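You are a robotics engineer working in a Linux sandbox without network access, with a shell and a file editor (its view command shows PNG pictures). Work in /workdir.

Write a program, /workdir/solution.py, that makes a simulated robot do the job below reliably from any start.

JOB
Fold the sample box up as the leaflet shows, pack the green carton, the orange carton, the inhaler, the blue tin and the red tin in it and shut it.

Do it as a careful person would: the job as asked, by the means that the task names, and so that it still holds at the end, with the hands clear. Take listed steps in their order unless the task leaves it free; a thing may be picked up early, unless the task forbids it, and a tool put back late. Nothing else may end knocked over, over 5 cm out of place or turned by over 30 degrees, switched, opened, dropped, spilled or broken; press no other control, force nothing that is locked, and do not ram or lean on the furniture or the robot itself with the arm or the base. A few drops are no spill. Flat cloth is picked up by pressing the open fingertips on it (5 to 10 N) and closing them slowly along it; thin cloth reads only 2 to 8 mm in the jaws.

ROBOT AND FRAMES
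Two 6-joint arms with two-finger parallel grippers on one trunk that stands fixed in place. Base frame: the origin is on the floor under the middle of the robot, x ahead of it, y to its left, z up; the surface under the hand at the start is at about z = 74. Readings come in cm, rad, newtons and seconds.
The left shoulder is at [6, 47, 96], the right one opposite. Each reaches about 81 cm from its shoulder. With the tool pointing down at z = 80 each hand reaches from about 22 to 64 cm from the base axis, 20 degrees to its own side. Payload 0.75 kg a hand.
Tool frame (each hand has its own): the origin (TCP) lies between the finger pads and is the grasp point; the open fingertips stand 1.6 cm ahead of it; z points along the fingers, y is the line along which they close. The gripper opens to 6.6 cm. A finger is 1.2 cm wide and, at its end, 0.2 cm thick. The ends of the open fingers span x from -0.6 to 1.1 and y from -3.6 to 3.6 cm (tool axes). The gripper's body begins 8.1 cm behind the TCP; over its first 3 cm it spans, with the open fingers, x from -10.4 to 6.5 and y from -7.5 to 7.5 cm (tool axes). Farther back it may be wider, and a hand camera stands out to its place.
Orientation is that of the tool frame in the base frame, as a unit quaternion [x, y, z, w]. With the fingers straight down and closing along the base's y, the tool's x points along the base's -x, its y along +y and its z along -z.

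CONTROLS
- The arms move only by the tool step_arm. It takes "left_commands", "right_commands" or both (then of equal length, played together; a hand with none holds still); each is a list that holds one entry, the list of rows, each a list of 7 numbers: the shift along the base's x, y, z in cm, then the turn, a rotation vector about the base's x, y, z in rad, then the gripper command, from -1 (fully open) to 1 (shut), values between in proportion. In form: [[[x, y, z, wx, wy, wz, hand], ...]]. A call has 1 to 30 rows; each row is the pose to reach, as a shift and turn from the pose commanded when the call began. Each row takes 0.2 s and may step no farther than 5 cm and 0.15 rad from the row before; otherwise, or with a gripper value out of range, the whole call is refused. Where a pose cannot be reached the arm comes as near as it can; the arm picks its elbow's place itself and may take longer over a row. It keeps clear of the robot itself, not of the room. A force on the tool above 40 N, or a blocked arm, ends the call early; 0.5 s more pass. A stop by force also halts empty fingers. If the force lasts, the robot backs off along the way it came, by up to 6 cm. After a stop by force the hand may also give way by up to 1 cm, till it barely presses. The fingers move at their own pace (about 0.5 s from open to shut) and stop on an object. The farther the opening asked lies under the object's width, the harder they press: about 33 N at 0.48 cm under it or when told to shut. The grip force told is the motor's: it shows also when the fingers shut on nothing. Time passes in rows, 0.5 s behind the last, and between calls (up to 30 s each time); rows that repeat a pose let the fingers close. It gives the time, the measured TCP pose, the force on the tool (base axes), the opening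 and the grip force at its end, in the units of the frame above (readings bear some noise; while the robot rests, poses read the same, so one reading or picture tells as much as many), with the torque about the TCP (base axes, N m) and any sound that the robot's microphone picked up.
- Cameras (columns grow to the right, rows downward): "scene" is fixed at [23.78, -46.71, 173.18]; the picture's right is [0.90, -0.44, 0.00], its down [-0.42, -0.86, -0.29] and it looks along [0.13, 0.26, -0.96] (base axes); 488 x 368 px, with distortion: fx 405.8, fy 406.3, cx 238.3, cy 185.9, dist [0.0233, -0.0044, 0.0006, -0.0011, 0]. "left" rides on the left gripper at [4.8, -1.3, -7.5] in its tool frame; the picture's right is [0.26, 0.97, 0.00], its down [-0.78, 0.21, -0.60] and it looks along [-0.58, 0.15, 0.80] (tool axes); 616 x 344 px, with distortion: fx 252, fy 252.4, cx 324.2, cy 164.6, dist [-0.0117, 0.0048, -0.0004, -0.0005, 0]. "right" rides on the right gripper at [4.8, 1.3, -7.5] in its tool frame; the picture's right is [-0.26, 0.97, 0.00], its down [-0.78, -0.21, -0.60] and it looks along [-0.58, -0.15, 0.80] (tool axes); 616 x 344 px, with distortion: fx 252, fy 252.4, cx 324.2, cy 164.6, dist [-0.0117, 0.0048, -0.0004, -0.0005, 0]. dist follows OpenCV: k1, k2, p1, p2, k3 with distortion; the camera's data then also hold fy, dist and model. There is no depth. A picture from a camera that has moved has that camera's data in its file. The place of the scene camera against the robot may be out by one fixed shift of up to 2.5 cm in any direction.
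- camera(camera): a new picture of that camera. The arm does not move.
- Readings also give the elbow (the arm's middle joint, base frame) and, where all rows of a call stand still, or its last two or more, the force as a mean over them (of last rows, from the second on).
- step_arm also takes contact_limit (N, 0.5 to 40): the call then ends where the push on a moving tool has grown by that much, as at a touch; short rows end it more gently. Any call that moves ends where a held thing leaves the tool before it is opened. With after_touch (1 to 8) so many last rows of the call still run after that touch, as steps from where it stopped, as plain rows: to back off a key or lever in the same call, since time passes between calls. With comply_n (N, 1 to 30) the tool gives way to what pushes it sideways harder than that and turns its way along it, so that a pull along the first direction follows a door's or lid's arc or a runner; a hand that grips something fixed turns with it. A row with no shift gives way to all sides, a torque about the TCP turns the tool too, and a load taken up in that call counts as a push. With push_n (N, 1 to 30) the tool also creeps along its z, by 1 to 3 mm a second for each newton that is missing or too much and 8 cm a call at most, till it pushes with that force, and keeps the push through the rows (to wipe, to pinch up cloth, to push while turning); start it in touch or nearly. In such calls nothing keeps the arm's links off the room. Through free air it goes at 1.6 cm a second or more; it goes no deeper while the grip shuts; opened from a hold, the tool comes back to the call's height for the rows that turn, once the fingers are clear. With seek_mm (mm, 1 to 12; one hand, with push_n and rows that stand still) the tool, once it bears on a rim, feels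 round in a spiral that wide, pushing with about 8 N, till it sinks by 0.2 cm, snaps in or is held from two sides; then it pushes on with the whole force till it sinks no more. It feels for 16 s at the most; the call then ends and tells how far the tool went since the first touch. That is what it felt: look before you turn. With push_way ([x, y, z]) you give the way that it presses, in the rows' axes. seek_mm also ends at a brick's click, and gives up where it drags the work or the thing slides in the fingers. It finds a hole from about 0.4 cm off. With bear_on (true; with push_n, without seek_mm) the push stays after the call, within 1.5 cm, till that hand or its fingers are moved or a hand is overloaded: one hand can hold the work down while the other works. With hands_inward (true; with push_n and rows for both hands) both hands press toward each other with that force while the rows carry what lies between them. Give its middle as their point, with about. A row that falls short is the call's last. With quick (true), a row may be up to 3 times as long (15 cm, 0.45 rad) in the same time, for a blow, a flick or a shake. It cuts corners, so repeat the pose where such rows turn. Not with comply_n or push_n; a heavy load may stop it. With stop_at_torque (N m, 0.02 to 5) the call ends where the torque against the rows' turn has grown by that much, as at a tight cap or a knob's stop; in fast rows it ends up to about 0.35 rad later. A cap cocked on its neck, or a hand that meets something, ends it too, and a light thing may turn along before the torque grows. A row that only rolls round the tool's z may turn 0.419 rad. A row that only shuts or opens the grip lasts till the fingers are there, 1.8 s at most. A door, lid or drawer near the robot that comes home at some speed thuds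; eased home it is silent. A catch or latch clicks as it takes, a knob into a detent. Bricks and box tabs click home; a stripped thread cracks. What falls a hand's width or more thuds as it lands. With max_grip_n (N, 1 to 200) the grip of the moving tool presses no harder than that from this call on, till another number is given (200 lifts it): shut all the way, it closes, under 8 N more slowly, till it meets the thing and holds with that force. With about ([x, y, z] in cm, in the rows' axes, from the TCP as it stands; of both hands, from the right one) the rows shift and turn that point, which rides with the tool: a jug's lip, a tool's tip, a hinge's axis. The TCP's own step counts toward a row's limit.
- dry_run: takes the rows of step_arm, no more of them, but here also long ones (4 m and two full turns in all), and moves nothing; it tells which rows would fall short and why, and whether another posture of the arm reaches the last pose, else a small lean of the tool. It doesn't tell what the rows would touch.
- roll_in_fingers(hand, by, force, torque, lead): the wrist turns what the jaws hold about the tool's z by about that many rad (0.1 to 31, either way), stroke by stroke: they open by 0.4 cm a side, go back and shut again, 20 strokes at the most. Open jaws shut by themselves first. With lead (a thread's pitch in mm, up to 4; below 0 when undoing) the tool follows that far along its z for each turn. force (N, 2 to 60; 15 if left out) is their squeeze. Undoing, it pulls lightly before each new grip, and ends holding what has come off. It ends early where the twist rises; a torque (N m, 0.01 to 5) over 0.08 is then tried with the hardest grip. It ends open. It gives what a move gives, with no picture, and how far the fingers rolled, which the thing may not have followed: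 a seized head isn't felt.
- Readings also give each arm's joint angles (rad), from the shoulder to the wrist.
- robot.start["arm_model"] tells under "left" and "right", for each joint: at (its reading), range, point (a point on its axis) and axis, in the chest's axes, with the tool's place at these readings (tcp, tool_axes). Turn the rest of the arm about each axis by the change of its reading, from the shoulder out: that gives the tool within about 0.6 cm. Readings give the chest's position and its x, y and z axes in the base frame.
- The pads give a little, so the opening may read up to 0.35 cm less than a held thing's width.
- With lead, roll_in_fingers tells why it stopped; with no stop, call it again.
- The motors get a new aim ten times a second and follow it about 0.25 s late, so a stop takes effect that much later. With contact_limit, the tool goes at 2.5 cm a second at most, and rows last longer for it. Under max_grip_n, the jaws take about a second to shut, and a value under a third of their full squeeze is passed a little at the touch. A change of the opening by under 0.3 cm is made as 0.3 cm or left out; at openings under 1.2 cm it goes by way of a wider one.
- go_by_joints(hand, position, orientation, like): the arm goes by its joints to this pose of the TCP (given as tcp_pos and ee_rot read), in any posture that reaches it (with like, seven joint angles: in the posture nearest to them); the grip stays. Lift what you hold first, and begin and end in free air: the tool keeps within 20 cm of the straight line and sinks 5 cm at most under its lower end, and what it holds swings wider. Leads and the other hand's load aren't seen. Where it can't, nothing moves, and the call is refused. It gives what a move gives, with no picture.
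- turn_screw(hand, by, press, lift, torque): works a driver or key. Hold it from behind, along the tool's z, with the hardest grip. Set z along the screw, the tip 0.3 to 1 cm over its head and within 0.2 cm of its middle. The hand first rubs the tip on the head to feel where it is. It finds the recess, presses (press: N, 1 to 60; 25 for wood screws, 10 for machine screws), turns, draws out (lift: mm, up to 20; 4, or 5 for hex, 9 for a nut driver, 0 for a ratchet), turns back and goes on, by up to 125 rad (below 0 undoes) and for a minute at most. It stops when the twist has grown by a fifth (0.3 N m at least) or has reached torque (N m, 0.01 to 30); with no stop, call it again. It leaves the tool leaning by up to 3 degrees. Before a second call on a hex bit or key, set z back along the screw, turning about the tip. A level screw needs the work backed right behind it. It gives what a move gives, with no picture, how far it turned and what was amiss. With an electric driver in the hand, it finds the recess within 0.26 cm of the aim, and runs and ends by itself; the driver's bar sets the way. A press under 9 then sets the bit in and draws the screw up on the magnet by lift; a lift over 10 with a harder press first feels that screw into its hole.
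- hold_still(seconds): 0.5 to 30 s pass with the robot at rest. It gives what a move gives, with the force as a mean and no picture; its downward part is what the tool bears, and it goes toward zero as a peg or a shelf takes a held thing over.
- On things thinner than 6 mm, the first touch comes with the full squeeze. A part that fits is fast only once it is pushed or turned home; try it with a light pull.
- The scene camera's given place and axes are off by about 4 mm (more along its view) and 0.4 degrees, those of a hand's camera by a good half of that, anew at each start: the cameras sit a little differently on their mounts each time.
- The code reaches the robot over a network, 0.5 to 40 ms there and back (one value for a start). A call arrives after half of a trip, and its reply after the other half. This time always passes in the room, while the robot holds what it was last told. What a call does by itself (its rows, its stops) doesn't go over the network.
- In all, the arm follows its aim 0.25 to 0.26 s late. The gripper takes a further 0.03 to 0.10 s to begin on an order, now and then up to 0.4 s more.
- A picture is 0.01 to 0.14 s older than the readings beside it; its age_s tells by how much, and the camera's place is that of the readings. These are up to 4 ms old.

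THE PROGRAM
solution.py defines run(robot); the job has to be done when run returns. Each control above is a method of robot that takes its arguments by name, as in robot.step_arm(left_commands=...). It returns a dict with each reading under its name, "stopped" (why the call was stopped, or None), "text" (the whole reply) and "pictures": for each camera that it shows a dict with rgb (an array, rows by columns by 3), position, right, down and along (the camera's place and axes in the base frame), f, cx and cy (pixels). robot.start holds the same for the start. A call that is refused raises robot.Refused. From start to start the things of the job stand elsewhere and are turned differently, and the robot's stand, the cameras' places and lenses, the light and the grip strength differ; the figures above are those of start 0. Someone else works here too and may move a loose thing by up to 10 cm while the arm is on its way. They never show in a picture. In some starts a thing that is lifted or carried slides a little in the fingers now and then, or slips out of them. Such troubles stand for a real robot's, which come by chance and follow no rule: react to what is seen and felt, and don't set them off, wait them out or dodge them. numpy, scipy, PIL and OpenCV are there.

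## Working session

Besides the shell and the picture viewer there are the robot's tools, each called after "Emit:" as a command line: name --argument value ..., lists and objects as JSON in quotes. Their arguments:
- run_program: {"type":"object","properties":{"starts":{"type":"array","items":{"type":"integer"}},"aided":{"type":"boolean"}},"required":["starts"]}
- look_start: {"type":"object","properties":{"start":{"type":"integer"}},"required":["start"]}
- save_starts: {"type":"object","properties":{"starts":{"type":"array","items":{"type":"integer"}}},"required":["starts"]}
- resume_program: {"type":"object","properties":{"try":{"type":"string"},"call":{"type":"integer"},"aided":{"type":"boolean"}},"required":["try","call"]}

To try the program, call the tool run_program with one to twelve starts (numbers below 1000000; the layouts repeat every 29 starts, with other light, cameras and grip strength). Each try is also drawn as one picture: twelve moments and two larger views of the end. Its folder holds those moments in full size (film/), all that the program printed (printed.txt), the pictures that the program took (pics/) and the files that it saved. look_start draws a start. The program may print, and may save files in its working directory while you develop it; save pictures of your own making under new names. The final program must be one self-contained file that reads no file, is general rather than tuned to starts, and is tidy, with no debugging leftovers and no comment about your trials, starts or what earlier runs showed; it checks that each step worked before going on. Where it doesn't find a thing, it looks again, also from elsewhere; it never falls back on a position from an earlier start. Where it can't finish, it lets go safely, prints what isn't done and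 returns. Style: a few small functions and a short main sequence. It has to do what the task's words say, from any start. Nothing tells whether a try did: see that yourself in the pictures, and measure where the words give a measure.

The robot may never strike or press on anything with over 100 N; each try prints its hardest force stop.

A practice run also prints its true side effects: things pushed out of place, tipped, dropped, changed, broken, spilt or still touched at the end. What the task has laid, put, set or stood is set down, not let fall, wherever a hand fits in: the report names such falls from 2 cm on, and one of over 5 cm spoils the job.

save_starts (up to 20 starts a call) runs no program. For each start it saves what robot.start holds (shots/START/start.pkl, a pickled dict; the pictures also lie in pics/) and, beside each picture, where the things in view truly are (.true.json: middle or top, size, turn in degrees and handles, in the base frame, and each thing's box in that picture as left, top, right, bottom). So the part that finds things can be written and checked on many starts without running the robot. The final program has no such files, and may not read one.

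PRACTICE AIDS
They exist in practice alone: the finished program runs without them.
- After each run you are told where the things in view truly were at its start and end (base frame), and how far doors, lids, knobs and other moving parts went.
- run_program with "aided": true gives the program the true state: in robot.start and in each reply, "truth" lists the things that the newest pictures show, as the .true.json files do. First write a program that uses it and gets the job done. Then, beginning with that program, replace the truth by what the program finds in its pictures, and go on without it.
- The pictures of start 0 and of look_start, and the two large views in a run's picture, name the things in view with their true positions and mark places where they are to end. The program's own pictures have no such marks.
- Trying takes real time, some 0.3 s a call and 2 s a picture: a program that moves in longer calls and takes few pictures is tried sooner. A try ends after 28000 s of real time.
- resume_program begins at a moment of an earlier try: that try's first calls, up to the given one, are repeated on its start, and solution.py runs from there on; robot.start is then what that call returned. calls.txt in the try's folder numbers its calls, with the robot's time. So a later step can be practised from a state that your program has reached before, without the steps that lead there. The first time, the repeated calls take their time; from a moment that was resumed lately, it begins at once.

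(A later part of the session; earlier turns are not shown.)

```bash
cd /workdir/dev && python cl.py 089_start50 283 340 'near side' | cut -c1-200; echo; python cl.py 089_start57 1315 1380 | cut -c1-190
```

```text
284.8 r travel n6  (-4.1 0.0 7.1) (2.4 0.0 7.1) w6.59 g0 F(-2 -1 4) [41.3 -24.0 -1.1 t0] FS=83 FFE=-8 FBE=-8 NS=74 NFE=-1 NBE=-1 NW=1 
286.0 r bend_ove n3  (-4.2 0.1 1.4) (2.4 0.1 1.7) w6.59 g0 F(4 3 4) [41.3 -24.0 -1.1 t0]  
286.7 r land n1  (-4.3 0.1 0.9) (2.3 0.1 1.1) w6.59 g0 F(6 3 4) [41.3 -24.0 -1.1 t0]  
288.3 r press n5 push=4 (-4.2 0.4 0.3) (2.4 0.3 0.6) w6.53 g0 F(1 1 12) [41.3 -24.0 -1.1 t0]  
290.0 r press n6 push=4 (-4.1 0.4 0.4) (0.6 0.3 3.4) w5.56 g0 F(8 4 10) [41.0 -23.9 -0.6 t0] NS=96 
290.7 r press n1  (-4.1 0.4 0.4) (0.6 0.3 3.4) w5.54 g0 F(4 1 17) [41.0 -23.9 -0.6 t0]  
293.0 r press n5 push=13 (-4.0 0.4 0.5) (-1.4 0.3 2.9) w3.58 g0 F(11 4 16) [41.0 -23.9 -0.6 t0] NS=123 
294.7 r press n15 push=16 (-3.7 0.4 0.5) (-2.0 0.3 2.1) w2.36 g2 F(-1 -1 3) [41.0 -23.9 -0.6 t0] NS=138 NFE=-9 NBE=-9 STOP
295.8 r press n10 push=16 (-3.7 0.3 0.3) (-2.0 0.3 2.0) w2.39 g4 F(-2 -0 3) [41.0 -23.9 -0.6 t0] NS=140 NFE=-12 NBE=-12 STOP
296.8 r press n8 push=3 (-3.8 0.4 0.4) (-0.6 0.4 3.5) w4.41 g0 F(10 4 7) [41.5 -23.6 0.0 t0] NS=112 STOP
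302.6 r let_go n2 max_=200 (-3.7 0.4 0.4) (0.1 0.3 4.3) w5.42 g0 F(0 1 25) [41.6 -23.7 0.0 t0] FS=82 NS=100 
303.3 r let_go n1  (-3.7 0.3 0.9) (0.4 0.2 5.2) w5.96 g0 F(-9 -5 -7) [41.7 -23.9 -0.6 t1] front=1 back=-1 NS=93 
304.6 r let_go n4  (-3.8 0.3 8.8) (0.4 0.3 13.0) w5.96 g1 F(-3 -2 -5) [41.8 -23.9 -0.6 t6] back=-2 
311.9 r let_go n2 max_=200 (-4.0 0.3 8.6) (0.7 0.2 13.3) w6.61 g0 F(2 1 -2) [42.1 -23.8 -0.6 t20] NS=79 
312.6 r let_go n1  (-4.0 0.4 9.5) (0.6 0.2 14.2) w6.61 g0 F(0 -1 -6) [42.0 -23.8 -0.6 t19]  
314.0 r let_go n4  (-4.0 0.3 17.5) (0.6 0.1 22.3) w6.61 g0 F(-1 -0 -6) [42.0 -23.9 -0.6 t19]  
315.7 l travel n6  (6.7 -36.2 22.4) (0.2 -37.3 22.1) w6.61 g0 F(5 -7 -2) [42.0 -23.9 -0.6 t19]  
318.5 r travel n11  (-7.2 0.4 24.7) (-0.6 0.2 24.8) w6.61 g0 F(-7 1 3) [37.3 -54.1 -4.0 t65] NS=78 
320.2 l travel n6  (5.7 -65.6 22.6) (-0.7 -67.1 22.3) w6.61 g0 F(4 -4 -1) [37.3 -54.1 -4.0 t65]  
325.4 l travel n6  (5.7 -65.6 22.5) (-0.8 -67.0 22.2) w6.61 g0 F(-1 -0 1) [37.3 -54.1 -4.0 t65]  
327.1 r travel n6  (-7.2 0.5 25.2) (-0.6 0.4 25.2) w6.61 g0 F(-1 -1 -4) [37.4 -54.1 -5.4 t65]  
328.9 l travel n6  (7.4 -65.2 22.5) (1.0 -66.7 22.2) w6.61 g0 F(-7 7 1) [37.4 -54.1 -5.4 t65]  
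334.2 l travel n6  (7.4 -65.3 22.5) (1.0 -67.0 22.2) w6.61 g0 F(-4 5 -1) [37.4 -54.1 -5.4 t65]  
335.9 r travel n6  (-7.2 0.4 25.1) (-0.6 0.2 25.1) w6.61 g0 F(5 -1 -4) [37.5 -54.2 -4.0 t65]  
337.7 l travel n6  (5.8 -66.0 22.5) (-0.7 -67.5 22.3) w6.61 g0 F(-2 2 -4) [37.5 -54.2 -4.0 t65]  

1319.5 l travel n13  (-3.2 9.5 4.0) (3.4 9.5 4.0) w6.60 g0 F(-3 6 5) [30.7 -11.6 -1.1 t0] front=90 top=81 inner=98 back=36 lid=31 flap=49 FS=89 FFE=90 FBE=84 FW=90 NS=89 NFE=90 NBE=87 NW=98 
1320.4 l act n2  (-3.3 7.7 3.8) (3.3 7.7 3.8) w6.60 g0 F(-4 7 4) [30.7 -11.7 -1.1 t0]  
1327.0 r travel n30  (-0.1 -18.8 18.5) (0.1 -18.8 18.5) w0.22 g0 F(2 0 2) [30.7 -11.8 -1.1 t0]  
1328.1 r travel n3  (-0.1 -19.0 6.8) (0.1 -19.0 6.8) w0.22 g0 F(-4 0 4) [30.7 -11.8 -1.1 t0]  
1329.2 r lower_li n3  (-0.3 -13.5 6.5) (-0.0 -13.5 6.5) w0.22 g0 F(-5 -1 5) [30.7 -11.8 -1.1 t0]  
1330.0 r follow n1  (-0.1 -12.8 6.9) (0.1 -12.8 6.9) w0.22 g0 F(-2 -1 -5) [30.7 -11.8 -1.1 t0] back=41 
1331.3 r follow n4  (0.0 -8.9 8.5) (0.2 -8.9 8.5) w0.22 g0 F(-1 -2 -6) [30.7 -11.8 -1.1 t0] back=65 lid=38 FBE=88 NBE=88 
1332.0 r follow n1  (0.0 -8.8 8.8) (0.3 -8.8 8.8) w0.22 g0 F(2 -1 -6) [30.7 -11.8 -1.1 t0]  
1333.3 r follow n4  (-0.1 -4.4 8.5) (0.1 -4.4 8.5) w0.22 g0 F(-6 -5 3) [30.7 -11.8 -1.1 t0] back=88 lid=46 FBE=90 NBE=90 
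1334.0 r follow n1  (-0.2 -4.4 8.5) (0.1 -4.4 8.5) w0.22 g0 F(-3 -3 3) [30.7 -11.8 -1.1 t0]  
1335.0 r follow n2  (-0.2 -3.6 7.7) (0.1 -3.6 7.7) w0.22 g0 F(-5 -5 3) [30.7 -11.8 -1.1 t0] back=90 lid=57 
1339.1 r lower_li n18  (-0.0 -9.3 5.1) (-0.0 -3.4 7.9) w6.44 g0 F(4 3 -1) [30.6 -11.8 -1.1 t0] back=89 lid=58 
1340.8 r follow n3  (0.1 -7.9 4.2) (0.1 -3.2 7.4) w5.64 g0 F(1 1 4) [30.6 -11.8 -1.1 t0] back=90 lid=63 
1341.5 r follow n1  (0.1 -7.9 4.1) (0.1 -3.2 7.3) w5.64 g1 F(2 3 5) [30.6 -11.8 -1.1 t0]  
1343.0 r follow n2  (0.0 -7.3 3.9) (0.1 -3.4 7.1) w5.04 g1 F(3 1 2) [30.6 -11.8 -1.1 t0] lid=65 
1345.0 l tuck_fla n7  (-3.2 7.4 11.6) (3.4 7.4 11.5) w6.60 g0 F(-5 7 1) [30.6 -11.8 -1.1 t0]  
1345.7 l settle n1  (-3.1 7.3 12.0) (3.5 7.3 12.1) w6.60 g0 F(4 -5 -4) [30.6 -11.8 -1.1 t0]  
1346.5 l settle n1  (-3.2 7.3 12.0) (3.4 7.3 12.0) w6.60 g0 F(-1 2 -0) [30.6 -11.8 -1.1 t0]  
1347.6 l follow n3  (-3.3 6.3 9.5) (3.3 6.3 9.5) w6.60 g0 F(-6 8 5) [30.6 -11.8 -1.1 t0] lid=66 flap=66 
1348.4 l follow n1  (-3.2 6.2 9.6) (3.4 6.2 9.6) w6.60 g0 F(-5 10 2) [30.6 -11.8 -1.1 t0] back=89 flap=67 
1349.3 l follow n2  (-3.1 6.1 8.3) (3.5 6.1 8.4) w6.60 g0 F(-6 12 6) [30.7 -11.9 -1.1 t0] back=85 lid=75 flap=78 FBE=89 NBE=89 
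1350.0 l follow n1  (-3.1 6.0 8.1) (3.5 6.0 8.1) w6.60 g0 F(-6 13 5) [30.7 -11.9 -1.1 t0] flap=83 
1350.9 r follow n2  (-0.1 -7.6 3.8) (-0.0 -3.5 6.7) w5.02 g0 F(-2 -5 -4) [30.8 -12.1 -0.6 t0] back=86 lid=76 flap=77 
1351.6 r follow n1  (0.0 -7.5 3.9) (0.1 -3.3 6.8) w5.10 g3 F(-1 -7 -6) [30.8 -12.1 -0.6 t0]  
1352.5 l follow n2  (-3.1 6.2 7.6) (3.5 6.1 7.7) w6.60 g0 F(-1 6 8) [30.9 -12.1 -0.6 t0] lid=77 flap=78 
1353.3 l follow n1  (-3.2 6.2 7.6) (3.4 6.2 7.6) w6.60 g0 F(2 4 9) [30.9 -12.1 -0.6 t0]  
1354.7 r follow n2  (0.1 -7.6 4.0) (0.2 -3.3 6.5) w4.90 g2 F(-3 -10 -5) [30.9 -12.1 -0.6 t0] front=89 
1355.4 r follow n1  (0.0 -7.5 4.1) (0.2 -3.2 6.6) w4.96 g4 F(-2 -14 -0) [30.9 -12.1 0.0 t0]  
1356.5 l follow n2  (-3.2 6.2 7.5) (3.4 6.2 7.5) w6.60 g0 F(-3 15 23) [31.0 -12.1 0.0 t0] front=90 lid=78 
1357.2 l follow n1  (-3.2 6.1 7.6) (3.4 6.1 7.6) w6.60 g0 F(-5 19 28) [31.0 -12.1 0.0 t0] flap=77 
1358.0 r follow n2  (-0.0 -7.6 4.3) (0.1 -3.3 6.7) w4.88 g1 F(1 -2 3) [31.3 -12.1 0.6 t0] flap=73 NW=97 STOP
1358.8 l let_go n1 max_=200 (-3.3 6.6 6.9) (3.3 6.6 6.9) w6.60 g0 F(-0 3 4) [31.4 -12.2 0.0 t0] lid=80 flap=67 
1359.5 l let_go n1  (-3.3 6.8 8.3) (3.3 6.8 8.3) w6.60 g0 F(5 -8 -5) [31.4 -12.2 0.6 t0] back=87 lid=75 flap=56 
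1360.8 l let_go n4  (-3.5 6.7 16.2) (3.1 6.7 16.1) w6.60 g0 F(1 -1 -6) [31.3 -12.2 0.0 t0] flap=52 
1361.9 r let_go n2 max_=200 (-0.1 -8.6 3.9) (0.1 -3.1 7.0) w6.34 g0 F(-1 -3 2) [31.4 -11.8 0.0 t0] back=88 lid=71 
1362.6 r let_go n1  (-0.2 -9.4 5.1) (0.1 -3.9 8.2) w6.34 g0 F(0 0 -6) [31.3 -11.0 -0.6 t0] back=82 lid=62 
1364.0 r let_go n4  (-0.1 -10.5 13.1) (0.0 -5.0 16.3) w6.36 g0 F(-1 -0 -6) [31.3 -9.9 -1.7 t0] back=61 lid=52 FBE=87 NBE=87 
1370.2 l travel n10  (-6.0 34.5 22.6) (0.5 35.7 22.3) w6.60 g0 F(6 -5 0) [31.3 -9.9 -1.7 t0] back=60 
1374.6 r travel n19  (5.0 -32.2 25.0) (-1.4 -31.8 25.1) w6.36 g0 F(1 -0 -5) [31.3 -9.9 -1.7 t0] back=50 lid=46 FBE=86 
1376.3 l travel n6  (-5.8 34.3 22.4) (0.7 35.6 22.1) w6.60 g0 F(-1 0 -0) [31.3 -9.9 -1.7 t0]  
```

```bash
cd /workdir/dev && for n in 49 51 52 55 56 42 57 41; do t=$(grep "== shut" ../runs/089_start$n/log.txt | awk '{print $NF}'); echo "--- $n $t"; python cl.py 089_start$n $t $((t+62)) > /tmp/o$n.txt; head -1 /tmp/o$n.txt | sed 's/.*\[/[/'; awk '/l tuck_fla/{f=1} f' /tmp/o$n.txt | grep -v settle | head -17 | sed -E 's/ g[0-9]+ / /; s/ t0\]/]/; s/follow n. //; s/w6.[56][0-9] //' | awk '{ $3="";$4="";$5=""; print}' | cut -c1-130 | awk 'NR==1||NR%2==1'; done
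```

```text
--- 49 1173
[31.4 -11.3 0.0 t0] front=90 top=83 inner=96 back=39 lid=29 flap=65 FS=89 FFE=90 FBE=85 FW=90 NS=89 NFE=90 NBE=86 NW=90 
1202.6 l    7.6 11.0) (3.6 7.6 11.0) F(-6 6 2) [31.0 -11.7 -0.6]
1204.5 l    (3.8 6.1 8.2) F(-5 10 4) [31.1 -11.7 -0.6] back=88 lid=68 flap=96 FBE=89 NBE=89
1206.2 r    (0.4 -3.4 6.7) w5.06 F(-1 -4 -6) [31.1 -11.7 0.0] back=86 lid=76 flap=86
1207.9 l    (3.9 6.3 7.2) F(2 3 3) [31.2 -11.7 0.0] flap=93
1209.6 r    (0.4 -3.2 6.8) w5.02 F(1 -3 -4) [31.2 -11.4 0.0] back=87 lid=74 flap=104
1211.3 l    (3.4 6.0 6.1) F(1 1 4) [31.2 -11.3 0.0] back=88 lid=72
1213.0 r    (0.4 -2.8 6.6) w5.02 F(-2 -6 3) [31.2 -11.3 0.0] back=89 lid=74 flap=110 FBE=90 NBE=90
1214.7 l    6.9 7.7) (2.9 6.9 7.7) F(5 -9 -6) [31.2 -11.2 0.0] back=89 flap=97
1217.0 r    (0.2 -3.0 5.5) w4.75 F(-4 -4 4) [31.0 -11.2 0.0]
--- 51 1202
[31.2 -11.6 -2.9 t0] front=89 top=84 inner=95 back=40 lid=26 flap=50 FS=90 FFE=90 FBE=86 FW=91 NS=89 NFE=90 NBE=92 NW=93 
1231.0 l    7.1 11.7) (3.7 7.1 11.7) F(-5 6 2) [31.0 -11.6 -2.3] back=90
1232.8 l    (3.8 6.0 9.5) F(-5 9 5) [31.0 -11.6 -2.3] back=89 lid=64 flap=74
1234.5 l    (3.8 5.5 8.5) F(1 5 4) [31.0 -11.7 -2.3] lid=71 flap=91
1236.2 r    (0.2 -3.4 6.9) w5.05 F(0 -6 -4) [31.0 -11.8 -1.7] flap=87
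1237.9 l    (3.9 6.1 7.4) F(-3 9 12) [30.9 -11.9 -1.1]
1239.6 r    (0.3 -3.0 6.6) w5.11 F(-1 -6 -4) [30.9 -11.9 -1.1]
1241.3 l    (3.8 6.0 7.4) F(-3 13 22) [31.3 -12.1 -1.1]
1243.2 l    (-2.8 6.5 6.6) (3.8 6.5 6.7) F(1 2 4) [31.5 -12.1 -1.1] lid=80 flap=68
1245.3 l    6.4 16.0) (3.9 6.2 16.0) F(1 -1 -6) [31.5 -12.1 -0.6] flap=53
--- 52 1207
[31.2 -11.4 -0.6 t0] front=89 top=84 inner=95 back=41 lid=24 flap=64 FS=89 FFE=90 FBE=85 FW=90 NS=89 NFE=90 NBE=87 NW=95 
1239.5 l    7.5 10.9) (3.6 7.5 10.9) F(-5 6 3) [31.0 -11.7 -0.6] top=86
1241.9 l    (3.6 6.4 9.4) F(-5 8 3) [31.0 -11.7 -0.6] flap=71
1243.5 l    (3.8 6.0 8.3) F(-4 11 3) [31.0 -11.7 -0.6] flap=101
1245.2 r    (0.2 -3.4 6.9) w5.13 F(1 -5 -5) [31.3 -11.6 0.0] flap=99
1246.8 l    (3.4 5.9 7.1) F(2 2 3) [31.2 -11.5 0.0] flap=105
1249.0 r    (0.2 -3.1 7.0) w4.93 F(3 -3 -0) [31.1 -11.2 0.0] back=89 lid=68 flap=116 FBE=90 NBE=90
1250.6 l    (3.2 5.6 5.9) F(-2 4 3) [31.1 -11.1 0.0]
1252.2 r    (0.2 -3.2 6.6) w4.88 F(-2 -6 8) [31.1 -11.1 0.0] back=88 flap=113
1254.6 r    (0.3 -3.0 5.2) w4.86 F(-2 -3 4) [30.7 -11.2 0.0] inner=93 lid=92 flap=88 NBE=91
--- 55 1264
[31.5 -10.4 0.0 t0] front=90 top=82 inner=97 back=36 lid=31 flap=64 FS=89 FFE=90 FBE=84 FW=90 NS=89 NFE=90 NBE=88 NW=93 
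1294.6 l    7.5 11.1) (3.4 7.6 11.1) F(-5 6 2) [31.4 -10.6 0.0] front=89
1296.6 l    (3.7 5.9 8.3) F(-4 8 4) [31.4 -10.7 0.0] back=89 lid=64 flap=100
1298.3 r    (0.2 -3.3 7.1) w5.00 F(-0 -3 -6) [31.5 -10.7 0.0] back=87 lid=69 flap=98 FBE=89 NBE=89
1300.0 l    (3.3 6.2 7.2) F(2 2 4) [31.5 -10.7 0.0] back=88 lid=68 flap=97
1302.1 r    (0.2 -3.0 6.8) w4.99 F(1 -2 -4) [31.5 -10.7 0.0] back=89 lid=70 flap=99 FBE=90 NBE=90
1303.7 l    (3.3 6.3 6.0) F(1 1 3) [31.5 -10.7 0.0] flap=104
1305.4 r    (0.2 -2.8 6.5) w5.00 F(-2 -6 6) [31.5 -10.6 0.0]
1307.5 r    (0.1 -2.7 5.5) w4.75 F(-2 -4 5) [31.4 -10.4 0.0] lid=86 flap=94
1309.7 r    (-0.0 -2.8 5.2) w4.73 F(-4 -4 5) [31.4 -10.4 0.0] top=84 inner=95 lid=90 flap=90
--- 56 1096
[31.0 -11.6 -0.6 t0] front=89 top=84 inner=95 back=37 lid=30 flap=45 FS=89 FFE=90 FBE=85 FW=89 NS=89 NFE=90 NBE=86 NW=91 
1126.9 l    7.3 11.8) (3.2 7.3 11.7) F(-5 7 2) [31.0 -11.8 -0.6]
1129.5 l    (3.4 6.3 9.6) F(-5 10 5) [31.0 -11.8 -0.6] back=89 flap=70
1131.1 l    (3.4 5.9 8.3) F(-5 11 5) [31.1 -11.9 -0.6] flap=86
1132.9 r    (0.0 -3.4 6.9) w5.02 F(-2 -8 -3) [31.2 -12.0 -0.6] flap=84
1134.5 l    (3.5 6.3 7.2) F(1 4 4) [31.2 -12.0 0.0]
1136.1 r    (0.2 -3.1 6.6) w5.09 F(1 -10 -2) [31.2 -11.9 0.0] back=87 lid=75 flap=86
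1137.7 l    (3.4 5.8 5.7) F(0 6 3) [30.8 -11.4 0.6] flap=105
1139.3 r    (0.1 -2.9 6.5) w5.03 F(2 -1 -2) [30.8 -11.3 0.6] FBE=90
1141.5 r    (-0.0 -3.1 6.1) w4.75 F(-2 -3 7) [30.7 -10.9 0.0] lid=82
--- 42 1184
[30.9 -12.2 -1.1 t0] front=90 top=82 inner=97 back=41 lid=21 flap=60 FS=89 FFE=90 FBE=85 FW=91 NS=89 NFE=90 NBE=89 NW=92 
1214.5 l    7.5 11.1) (3.3 7.5 11.1) F(-5 8 2) [30.6 -12.4 -1.1] front=89 NBE=90
1217.1 l    (3.7 6.2 9.5) F(-3 6 3) [30.6 -12.4 -1.1] flap=80
1218.8 l    (3.7 5.8 8.2) F(-3 10 5) [30.6 -12.4 -1.1] lid=65 flap=102
1220.4 r    (0.5 -3.3 6.9) w5.07 F(-0 -5 -3) [30.7 -12.5 -0.6]
1222.1 l    (3.7 6.1 7.1) F(2 0 3) [30.7 -12.5 -0.6]
1223.7 r    (0.5 -2.9 6.8) w5.07 F(4 -2 -4) [30.7 -12.5 -0.6]
1225.6 r    (0.4 -2.9 6.5) w4.85 F(1 -4 -0) [30.7 -12.4 -0.6] lid=74 flap=106
1227.2 l    6.8 7.6) (3.4 6.7 7.7) F(5 -8 -6) [30.2 -11.8 -0.6] back=89 lid=75 flap=96
1229.5 r    (0.2 -3.1 5.6) w4.81 F(-3 -3 2) [30.1 -11.8 -0.6]
--- 57 1315
[30.7 -11.6 -1.1 t0] front=90 top=81 inner=98 back=36 lid=31 flap=49 FS=89 FFE=90 FBE=84 FW=90 NS=89 NFE=90 NBE=87 NW=98 
1345.0 l    7.4 11.6) (3.4 7.4 11.5) F(-5 7 1) [30.6 -11.8 -1.1]
1348.4 l    (3.4 6.2 9.6) F(-5 10 2) [30.6 -11.8 -1.1] back=89 flap=67
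1350.0 l    (3.5 6.0 8.1) F(-6 13 5) [30.7 -11.9 -1.1] flap=83
1351.6 r    (0.1 -3.3 6.8) w5.10 F(-1 -7 -6) [30.8 -12.1 -0.6]
1353.3 l    (3.4 6.2 7.6) F(2 4 9) [30.9 -12.1 -0.6]
1355.4 r    (0.2 -3.2 6.6) w4.96 F(-2 -14 -0) [30.9 -12.1 0.0]
1357.2 l    (3.4 6.1 7.6) F(-5 19 28) [31.0 -12.1 0.0] flap=77
1358.8 l    (-3.3 6.6 6.9) (3.3 6.6 6.9) F(-0 3 4) [31.4 -12.2 0.0] lid=80 flap=67
1360.8 l    6.7 16.2) (3.1 6.7 16.1) F(1 -1 -6) [31.3 -12.2 0.0] flap=52
--- 41 1238
[30.2 -10.9 0.0 t0] front=90 top=82 inner=97 back=42 lid=26 flap=49 FS=89 FFE=90 FBE=85 FW=90 NS=89 NFE=90 NBE=87 NW=92 
1268.2 l    7.5 11.9) (3.4 7.5 11.8) F(-5 7 2) [30.0 -11.1 0.0]
1270.0 l    (3.6 6.3 9.5) F(-4 10 4) [30.1 -11.1 -0.6] lid=64
1271.7 l    (3.6 5.7 8.3) F(-3 8 4) [30.1 -11.1 0.0] lid=70 flap=94
1273.4 r    (0.1 -3.3 6.8) w5.13 F(-2 -6 -7) [30.2 -11.3 0.6] flap=86
1275.0 l    (3.7 6.1 7.7) F(-1 9 14) [30.2 -11.3 1.1]
1276.7 r    (0.3 -3.2 6.5) w5.03 F(-2 -13 -6) [30.2 -11.4 1.1]
1278.7 l    (3.7 6.1 7.7) F(-3 18 28) [30.3 -11.4 1.1]
1280.6 r    (0.3 -3.2 6.5) w4.96 F(3 0 -0) [30.5 -11.4 1.1] lid=79 flap=70 STOP
1282.0 l    6.7 8.4) (3.5 6.8 8.4) F(2 -5 -6) [30.5 -11.5 1.1] back=87 lid=78 flap=51
```

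```bash
cd /workdir/runs && for f in 08[2-9]*/log.txt; do grep -A4 "len 4.0 from" $f | grep -E "len 4.0|^look" | awk -v r=${f%/*} '/len 4.0/{printf "%s%s", ($2=="stroke"?" s":" B"), $NF; n=1; next} n{match($0,/flap=[0-9]+(\([-+0-9]+\))?/); printf "->%s", substr($0,RSTART+5,RLENGTH-5); n=0; any=1} END{if(any)print "  " r}'; done
```

```text
 s-0->28 s27->52  082_start1
 s-0->1 s1->13 s14->37 s37->60  082_start10
 s-0->28 s26->49  082_start12
 s-0->20 s18->43 s42->61  082_start4
 s0-> s-0->29 s28->57  082_start6
 s-0->28 s28->40 s39->61  082_start7
 s-0->30 s28->56  082_start8
 s-0->30 s28->58  082_start9
 s0-> s-0->29 s28->41 s41->65  086_start0
 s0->20 s19->42(-3) s39->50  086_start11
 s-0->17 s17->35 s35->51  086_start14
 s-0-> s-0->26 s25->49  086_start15
 s-0->25 s25->46  086_start16
 s-0->24 s24->41 s39->68  086_start17
 s-0->21 s21->33 s32->53  086_start18
 s-0->7 s8->40 s39->61  086_start19
 s-0->19 s19->39 s37->61  086_start21
 s-0->26 s25->44 s43->68  086_start25
 s-0->26 s26->50  086_start3
 s0->6 s6->25 s24->44 s42->69  086_start5
 s-0->30 s28->61  089_start31
 s-0->18 s18->30 s29->50  089_start41
 s-0->20 s20->41 s40->61  089_start42
 s-0->23 s23->44 s44->66  089_start49
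 s-0->26 s25->50  089_start51
 s-0->21 s21->38 s38->65  089_start52
 s0->22 s22->40 s40->51  089_start53
 s0->18 s18->25 s25->41 s40->64  089_start55
 s-0->23 s22->46  089_start56
 s0->26 s25->50  089_start57
```

```bash
cd /workdir/dev && python cl.py 089_start57 1376 1445 | grep -v settle | sed -E 's/ g[0-9]+ / /; s/ t0\]/]/; s/follow n. //' | cut -c1-150 | tail -42; grep -A12 "== shut" ../runs/089_start51/log.txt | cut -c1-200
```

```text
1384.1 l act n2  (3.4 7.7 3.9) (-3.2 7.8 3.9) w6.60 F(-4 8 3) [31.3 -10.2 -1.1]  
1387.2 r travel n13  (-0.2 -15.5 8.2) (-0.3 -15.5 8.2) w0.10 F(2 -1 3) [31.3 -10.3 -1.1]  
1388.3 r lower_li n3  (-0.3 -10.5 8.0) (-0.4 -10.5 8.0) w0.10 F(-5 -3 3) [31.3 -10.3 -1.1]  
1389.8 r  (0.0 -9.8 8.0) (-0.1 -9.8 8.0) w0.10 F(-5 -3 4) [31.3 -10.3 -1.1] back=54 FBE=87 
1390.5 r  (-0.1 -9.7 7.9) (-0.2 -9.7 7.9) w0.10 F(-3 -3 2) [31.3 -10.3 -1.1] back=55 
1391.6 r  (-0.1 -7.3 8.7) (-0.2 -7.3 8.7) w0.12 F(0 -2 -6) [31.3 -10.3 -1.1] back=68 lid=50 FBE=88 NBE=88 
1392.3 r  (0.0 -7.3 8.8) (-0.1 -7.3 8.8) w0.12 F(-0 -2 -3) [31.3 -10.3 -1.1]  
1393.7 r  (0.1 -3.6 7.8) (0.0 -3.6 7.8) w0.12 F(-5 -6 3) [31.3 -10.3 -1.1] back=88 lid=60 FBE=89 NBE=89 NW=95 
1394.4 r  (0.1 -3.6 7.8) (-0.0 -3.6 7.8) w0.12 F(-1 -3 1) [31.3 -10.3 -1.1]  
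1395.2 r  (0.1 -3.6 7.7) (-0.0 -3.6 7.7) w0.10 F(-5 -6 4) [31.3 -10.3 -1.1] lid=61 
1399.5 r lower_li n18  (-0.1 -9.2 5.2) (-0.1 -3.4 7.9) w6.40 F(5 6 -2) [31.3 -10.3 -1.1] back=84 lid=66 
1401.3 r  (-0.2 -7.9 4.3) (-0.1 -3.3 7.5) w5.62 F(1 1 3) [31.3 -10.3 -1.1] lid=70 
1402.0 r  (-0.4 -7.9 4.0) (-0.2 -3.3 7.1) w5.62 F(-2 -1 4) [31.3 -10.4 -1.1] back=85 lid=72 
1402.9 r  (-0.2 -7.3 4.1) (-0.1 -3.4 7.2) w5.04 F(1 -2 5) [31.6 -10.2 -1.1] back=90 lid=63 FBE=90 NBE=90 
1403.6 r  (-0.1 -7.3 4.1) (-0.1 -3.3 7.3) w5.06 F(2 -3 5) [31.6 -10.2 -1.1]  
1405.5 l tuck_fla n7  (3.1 7.0 11.6) (-3.5 7.1 11.6) w6.60 F(-5 7 2) [31.5 -10.0 -1.1]  
1407.4 l  (3.3 6.2 9.6) (-3.3 6.2 9.6) w6.60 F(-5 9 4) [31.5 -10.0 -1.1] back=89 lid=66 flap=68 
1408.1 l  (3.3 6.2 9.5) (-3.3 6.2 9.5) w6.60 F(-4 8 4) [31.5 -10.0 -1.1] back=88 
1409.0 l  (3.2 6.0 8.2) (-3.4 6.0 8.2) w6.60 F(-5 13 6) [31.6 -10.0 -1.1] back=85 lid=75 flap=82 FBE=89 NBE=89 
1409.7 l  (3.5 5.8 8.3) (-3.1 5.8 8.3) w6.60 F(-4 14 6) [31.6 -10.0 -1.1] back=86 lid=76 flap=84 
1410.8 r  (-0.3 -7.6 3.7) (-0.2 -3.4 6.6) w5.08 F(-0 -3 -8) [31.5 -10.3 -0.6] lid=77 flap=64 
1411.5 r  (-0.4 -7.6 3.7) (-0.3 -3.4 6.6) w5.12 F(0 -6 -9) [31.6 -10.3 -0.6] flap=62 
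1412.4 l  (3.5 6.3 7.0) (-3.1 6.4 7.0) w6.60 F(1 5 5) [31.6 -10.4 0.0] lid=82 flap=63 
1413.1 l  (3.5 6.3 6.9) (-3.1 6.5 6.8) w6.60 F(1 3 4) [31.6 -10.4 0.0] flap=62 
1414.6 r  (-0.3 -7.5 4.0) (-0.1 -3.2 6.4) w4.96 F(-1 -9 -8) [31.6 -10.4 0.0 t1] lid=83 
1415.3 r  (-0.3 -7.4 4.1) (-0.1 -3.1 6.6) w4.98 F(-1 -11 -9) [31.7 -10.4 0.0 t1]  
1416.2 l  (3.5 6.6 6.2) (-3.1 6.7 6.1) w6.60 F(2 8 8) [31.8 -10.3 0.6 t1] back=87 lid=86 flap=51 
1416.9 l  (3.5 6.6 6.2) (-3.1 6.7 6.1) w6.60 F(3 8 9) [31.8 -10.3 0.6 t2] flap=50 
1417.8 r  (-0.4 -7.4 4.2) (-0.1 -3.0 6.3) w4.98 F(-6 -16 -0) [31.8 -10.4 0.6 t2]  
1418.5 r  (-0.4 -7.4 4.1) (-0.2 -2.9 6.3) w5.00 F(-5 -19 2) [31.8 -10.4 0.6 t2]  
1419.5 l tuck_fla n2  (3.5 6.3 7.3) (-3.1 6.4 7.3) w6.60 F(6 -4 -6) [30.8 -9.0 0.0 t2] back=86 lid=82 flap=54 
1420.6 r  (-0.4 -7.5 4.5) (-0.2 -3.0 6.1) w4.86 F(-5 -9 2) [30.6 -8.6 -0.6] back=87 
1421.3 r  (-0.3 -7.5 4.5) (-0.3 -2.9 6.2) w4.88 F(-4 -6 4) [30.6 -8.6 -0.6]  
1423.0 r  (-0.3 -7.3 4.8) (-0.2 -2.8 5.7) w4.58 F(-7 -7 7) [30.6 -8.5 -0.6] back=90 lid=85 flap=43 FBE=90 NBE=91 
1423.7 r  (-0.3 -7.4 4.7) (-0.2 -2.9 5.6) w4.58 F(-2 0 6) [30.6 -8.5 -0.6]  
1424.6 r tuck_fla n2  (-0.3 -10.1 4.8) (-0.2 -3.6 6.1) w6.58 F(6 7 -5) [31.0 -8.0 -0.6] back=87 FBE=89 NBE=89 
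1425.9 r tuck_fla n4  (-0.0 -14.6 12.8) (0.1 -8.2 14.1) w6.58 F(5 4 -2) [31.0 -8.0 -0.6]  
1432.0 l travel n28  (-4.6 34.4 22.7) (1.9 35.5 22.4) w6.60 F(6 -5 -0) [31.0 -8.0 -0.6] back=52 lid=51 FBE=86 NBE=87 
1433.8 r travel n6  (-8.5 -5.4 20.4) (-8.5 1.2 20.4) w6.58 F(-5 -9 -2) [30.8 -7.9 -1.7] back=51 
1437.7 l travel n6  (-5.0 34.2 22.5) (1.4 35.4 22.2) w6.60 F(1 -0 4) [30.8 -7.9 -1.7]  
1441.0 r travel n14  (5.7 -32.5 25.5) (-0.9 -32.0 25.5) w6.58 F(2 0 -3) [30.8 -7.9 -1.7]  
1442.7 l travel n6  (-5.0 34.2 22.5) (1.5 35.4 22.2) w6.60 F(-5 3 -3) [30.8 -7.9 -1.7]  
== shut the lid 1202
> lower_lid 
> tuck_flap 
   ! 1242.2 row 2 (left hand): the force at 40 N  < move follow lower
  FAILED in tuck_flap a move was stopped
look 1260.8 (31.6 -10.3 -2.2) off (0.1 -0.1 0.0) front=89 top=85(-3) inner=94(+3) back=50 lid=46 flap=53 FS=90 FFE=90 FBE=87(-5) FW=91 NS=89 NFE=90 NBE=89(+3) NW=92 | 0.92 again
> lower_lid 
> tuck_flap 
look 1320.0 (31.8 -10.2 -2.4) off (0.2 -0.2 0.5) front=89 top=87(-5) inner=93(+4) back=88 lid=94(-4) flap=86 FS=90 FFE=90 FBE=89(-6) FW=91 NS=89 NFE=90 NBE=90(+3) NW=91 | 0.91
DONE 1320
cpu 60 mem 243
```

```bash
cd /workdir/runs && for f in 08[0-9]*/log.txt; do if grep -q "== shut" $f; then echo "${f%/*} $(grep -B400 '== shut' $f | grep -o 'flap=[0-9]*' | tail -1) tries $(grep -c '> tuck_flap' $f) $(grep -A30 '== shut' $f | grep -o ' lid=[0-9]*' | tr '\n' ' ') $(tail -2 $f | head -1 | cut -c1-40)"; fi; done | sort -k2
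```

```text
089_start56 flap=45 tries 1  lid=94  DONE 1152
086_start11 flap=49 tries 1  lid=93  DONE 1223
089_start41 flap=49 tries 3  lid=46  lid=46  lid=46  STOPPED the lid does not stay shut 1420 
089_start57 flap=49 tries 3  lid=46  lid=51  lid=51  STOPPED the lid does not stay shut 1508 
086_start3 flap=50 tries 1  lid=93  DONE 1265
089_start51 flap=50 tries 2  lid=46  lid=94  DONE 1320
086_start14 flap=51 tries 2  lid=36  lid=41  lid=94  DONE 1434
082_start1 flap=52 tries 2  lid=45  lid=95  DONE 1285
082_start8 flap=56 tries 1  lid=94  DONE 1164
082_start6 flap=56 tries 1  lid=94  DONE 1263
081_start5 flap=57 tries 1  lid=93  DONE 1218
082_start9 flap=58 tries 1  lid=95  DONE 1197
088_start21 flap=60 tries 1  lid=93  DONE 1339
082_start10 flap=60 tries 1  lid=94  DONE 1218
089_start42 flap=60 tries 1  lid=94  DONE 1239
086_start19 flap=61 tries 1  lid=93  DONE 1261
082_start7 flap=61 tries 1  lid=94  DONE 1185
082_start4 flap=61 tries 1  lid=94  DONE 1220
089_start55 flap=64 tries 1  lid=91  DONE 1318
086_start0 flap=64 tries 1  lid=93  DONE 1225
089_start52 flap=64 tries 1  lid=93  DONE 1265
089_start49 flap=65 tries 1  lid=94  DONE 1226
086_start25 flap=67 tries 1  lid=94  DONE 1743
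086_start17 flap=68 tries 1  lid=92  DONE 1338
086_start5 flap=69 tries 1  lid=92  DONE 1235
```

```bash
cd /workdir/runs/089_start50 && ls pics/*.png | tail -14; grep camera calls.txt | tail -10; python - <<'E'
import cv2,glob,numpy as np
f=sorted(glob.glob('pics/*.png'))
r=[x for x in f if 'right' in x][-3:]; l=[x for x in f if 'left' in x][-3:]; s=[x for x in f if 'scene' in x][-3:]
ims=[cv2.resize(cv2.imread(x),(616,344)) for x in (r[0],r[1],l[0],l[1],s[0],s[1])]
cv2.imwrite('/tmp/v.png',np.vstack([np.hstack(ims[i:i+2]) for i in (0,2,4)]))
E
```

```text
pics/200_left.png
pics/201_right.png
pics/214_scene.png
pics/215_left.png
pics/216_right.png
pics/231_scene.png
pics/232_left.png
pics/233_right.png
pics/240_scene.png
pics/241_left.png
pics/242_right.png
pics/246_scene.png
pics/247_left.png
pics/248_right.png
187 282.2 s camera
201 304.7 s camera
202 304.7 s camera
203 304.8 s camera
210 320.2 s camera
211 320.3 s camera
212 320.3 s camera
216 328.9 s camera
217 329.0 s camera
218 329.0 s camera
```

View /tmp/v.png

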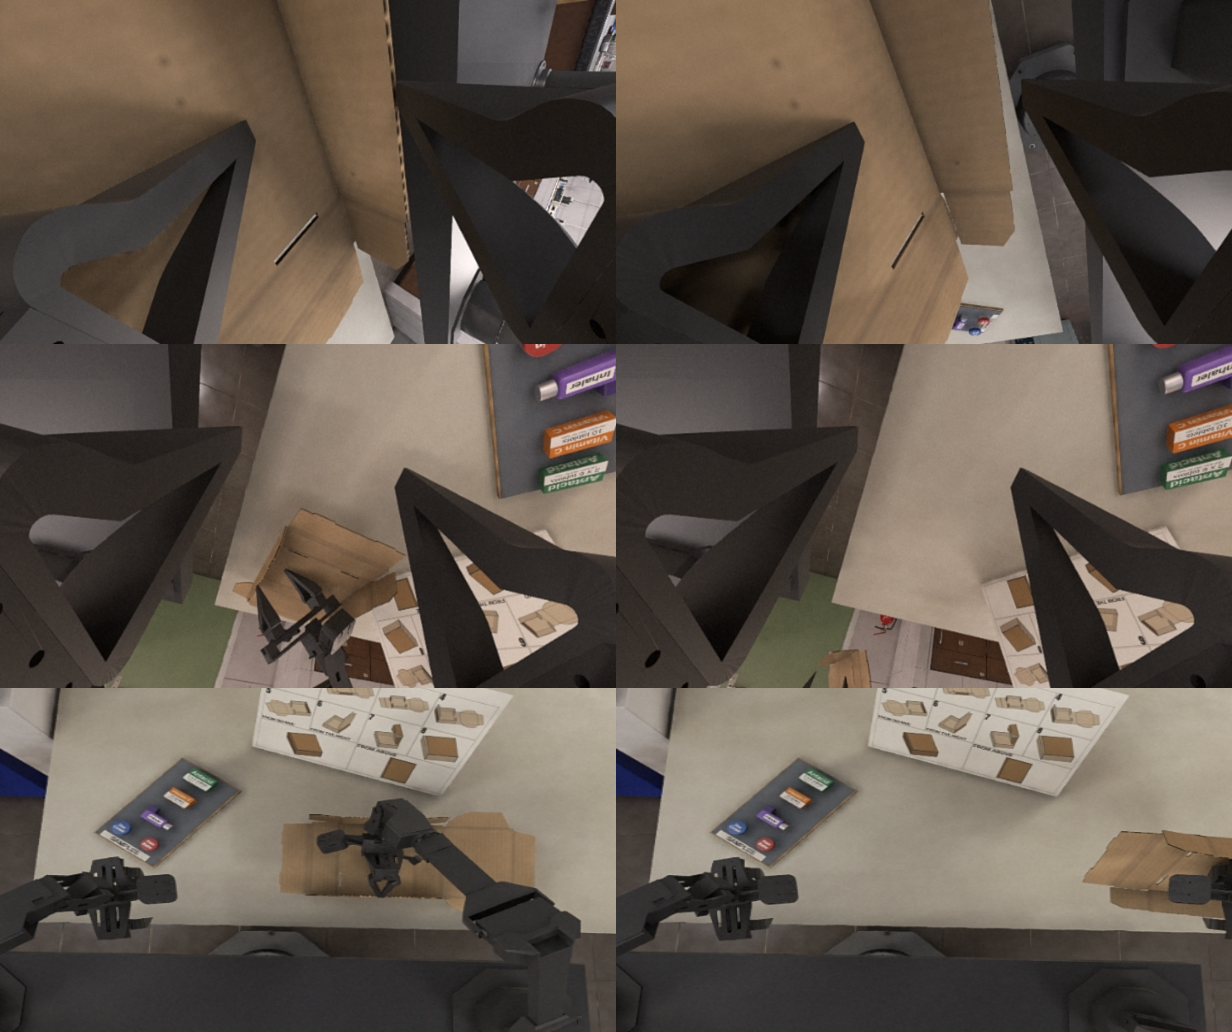

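```bash
cd /workdir/runs/089_start50 && ls film; python - <<'E'
import cv2,glob,numpy as np
a=cv2.imread('pics/232_left.png')[150:344,220:440]; b=cv2.imread('pics/231_scene.png')[90:250,230:420]
c=cv2.imread('pics/246_scene.png')[120:300,340:488]
ims=[cv2.resize(x,None,fx=560/x.shape[0],fy=560/x.shape[0],interpolation=cv2.INTER_CUBIC) for x in (a,b,c)]
im=np.hstack(ims); im=(255*(im/255.)**0.6).astype(np.uint8)
cv2.imwrite('/tmp/v.png',im)
E
```

```text
00_0s.png
01_17s.png
02_37s.png
03_74s.png
04_92s.png
05_116s.png
06_145s.png
07_171s.png
08_203s.png
09_256s.png
10_303s.png
11_338s.png
```

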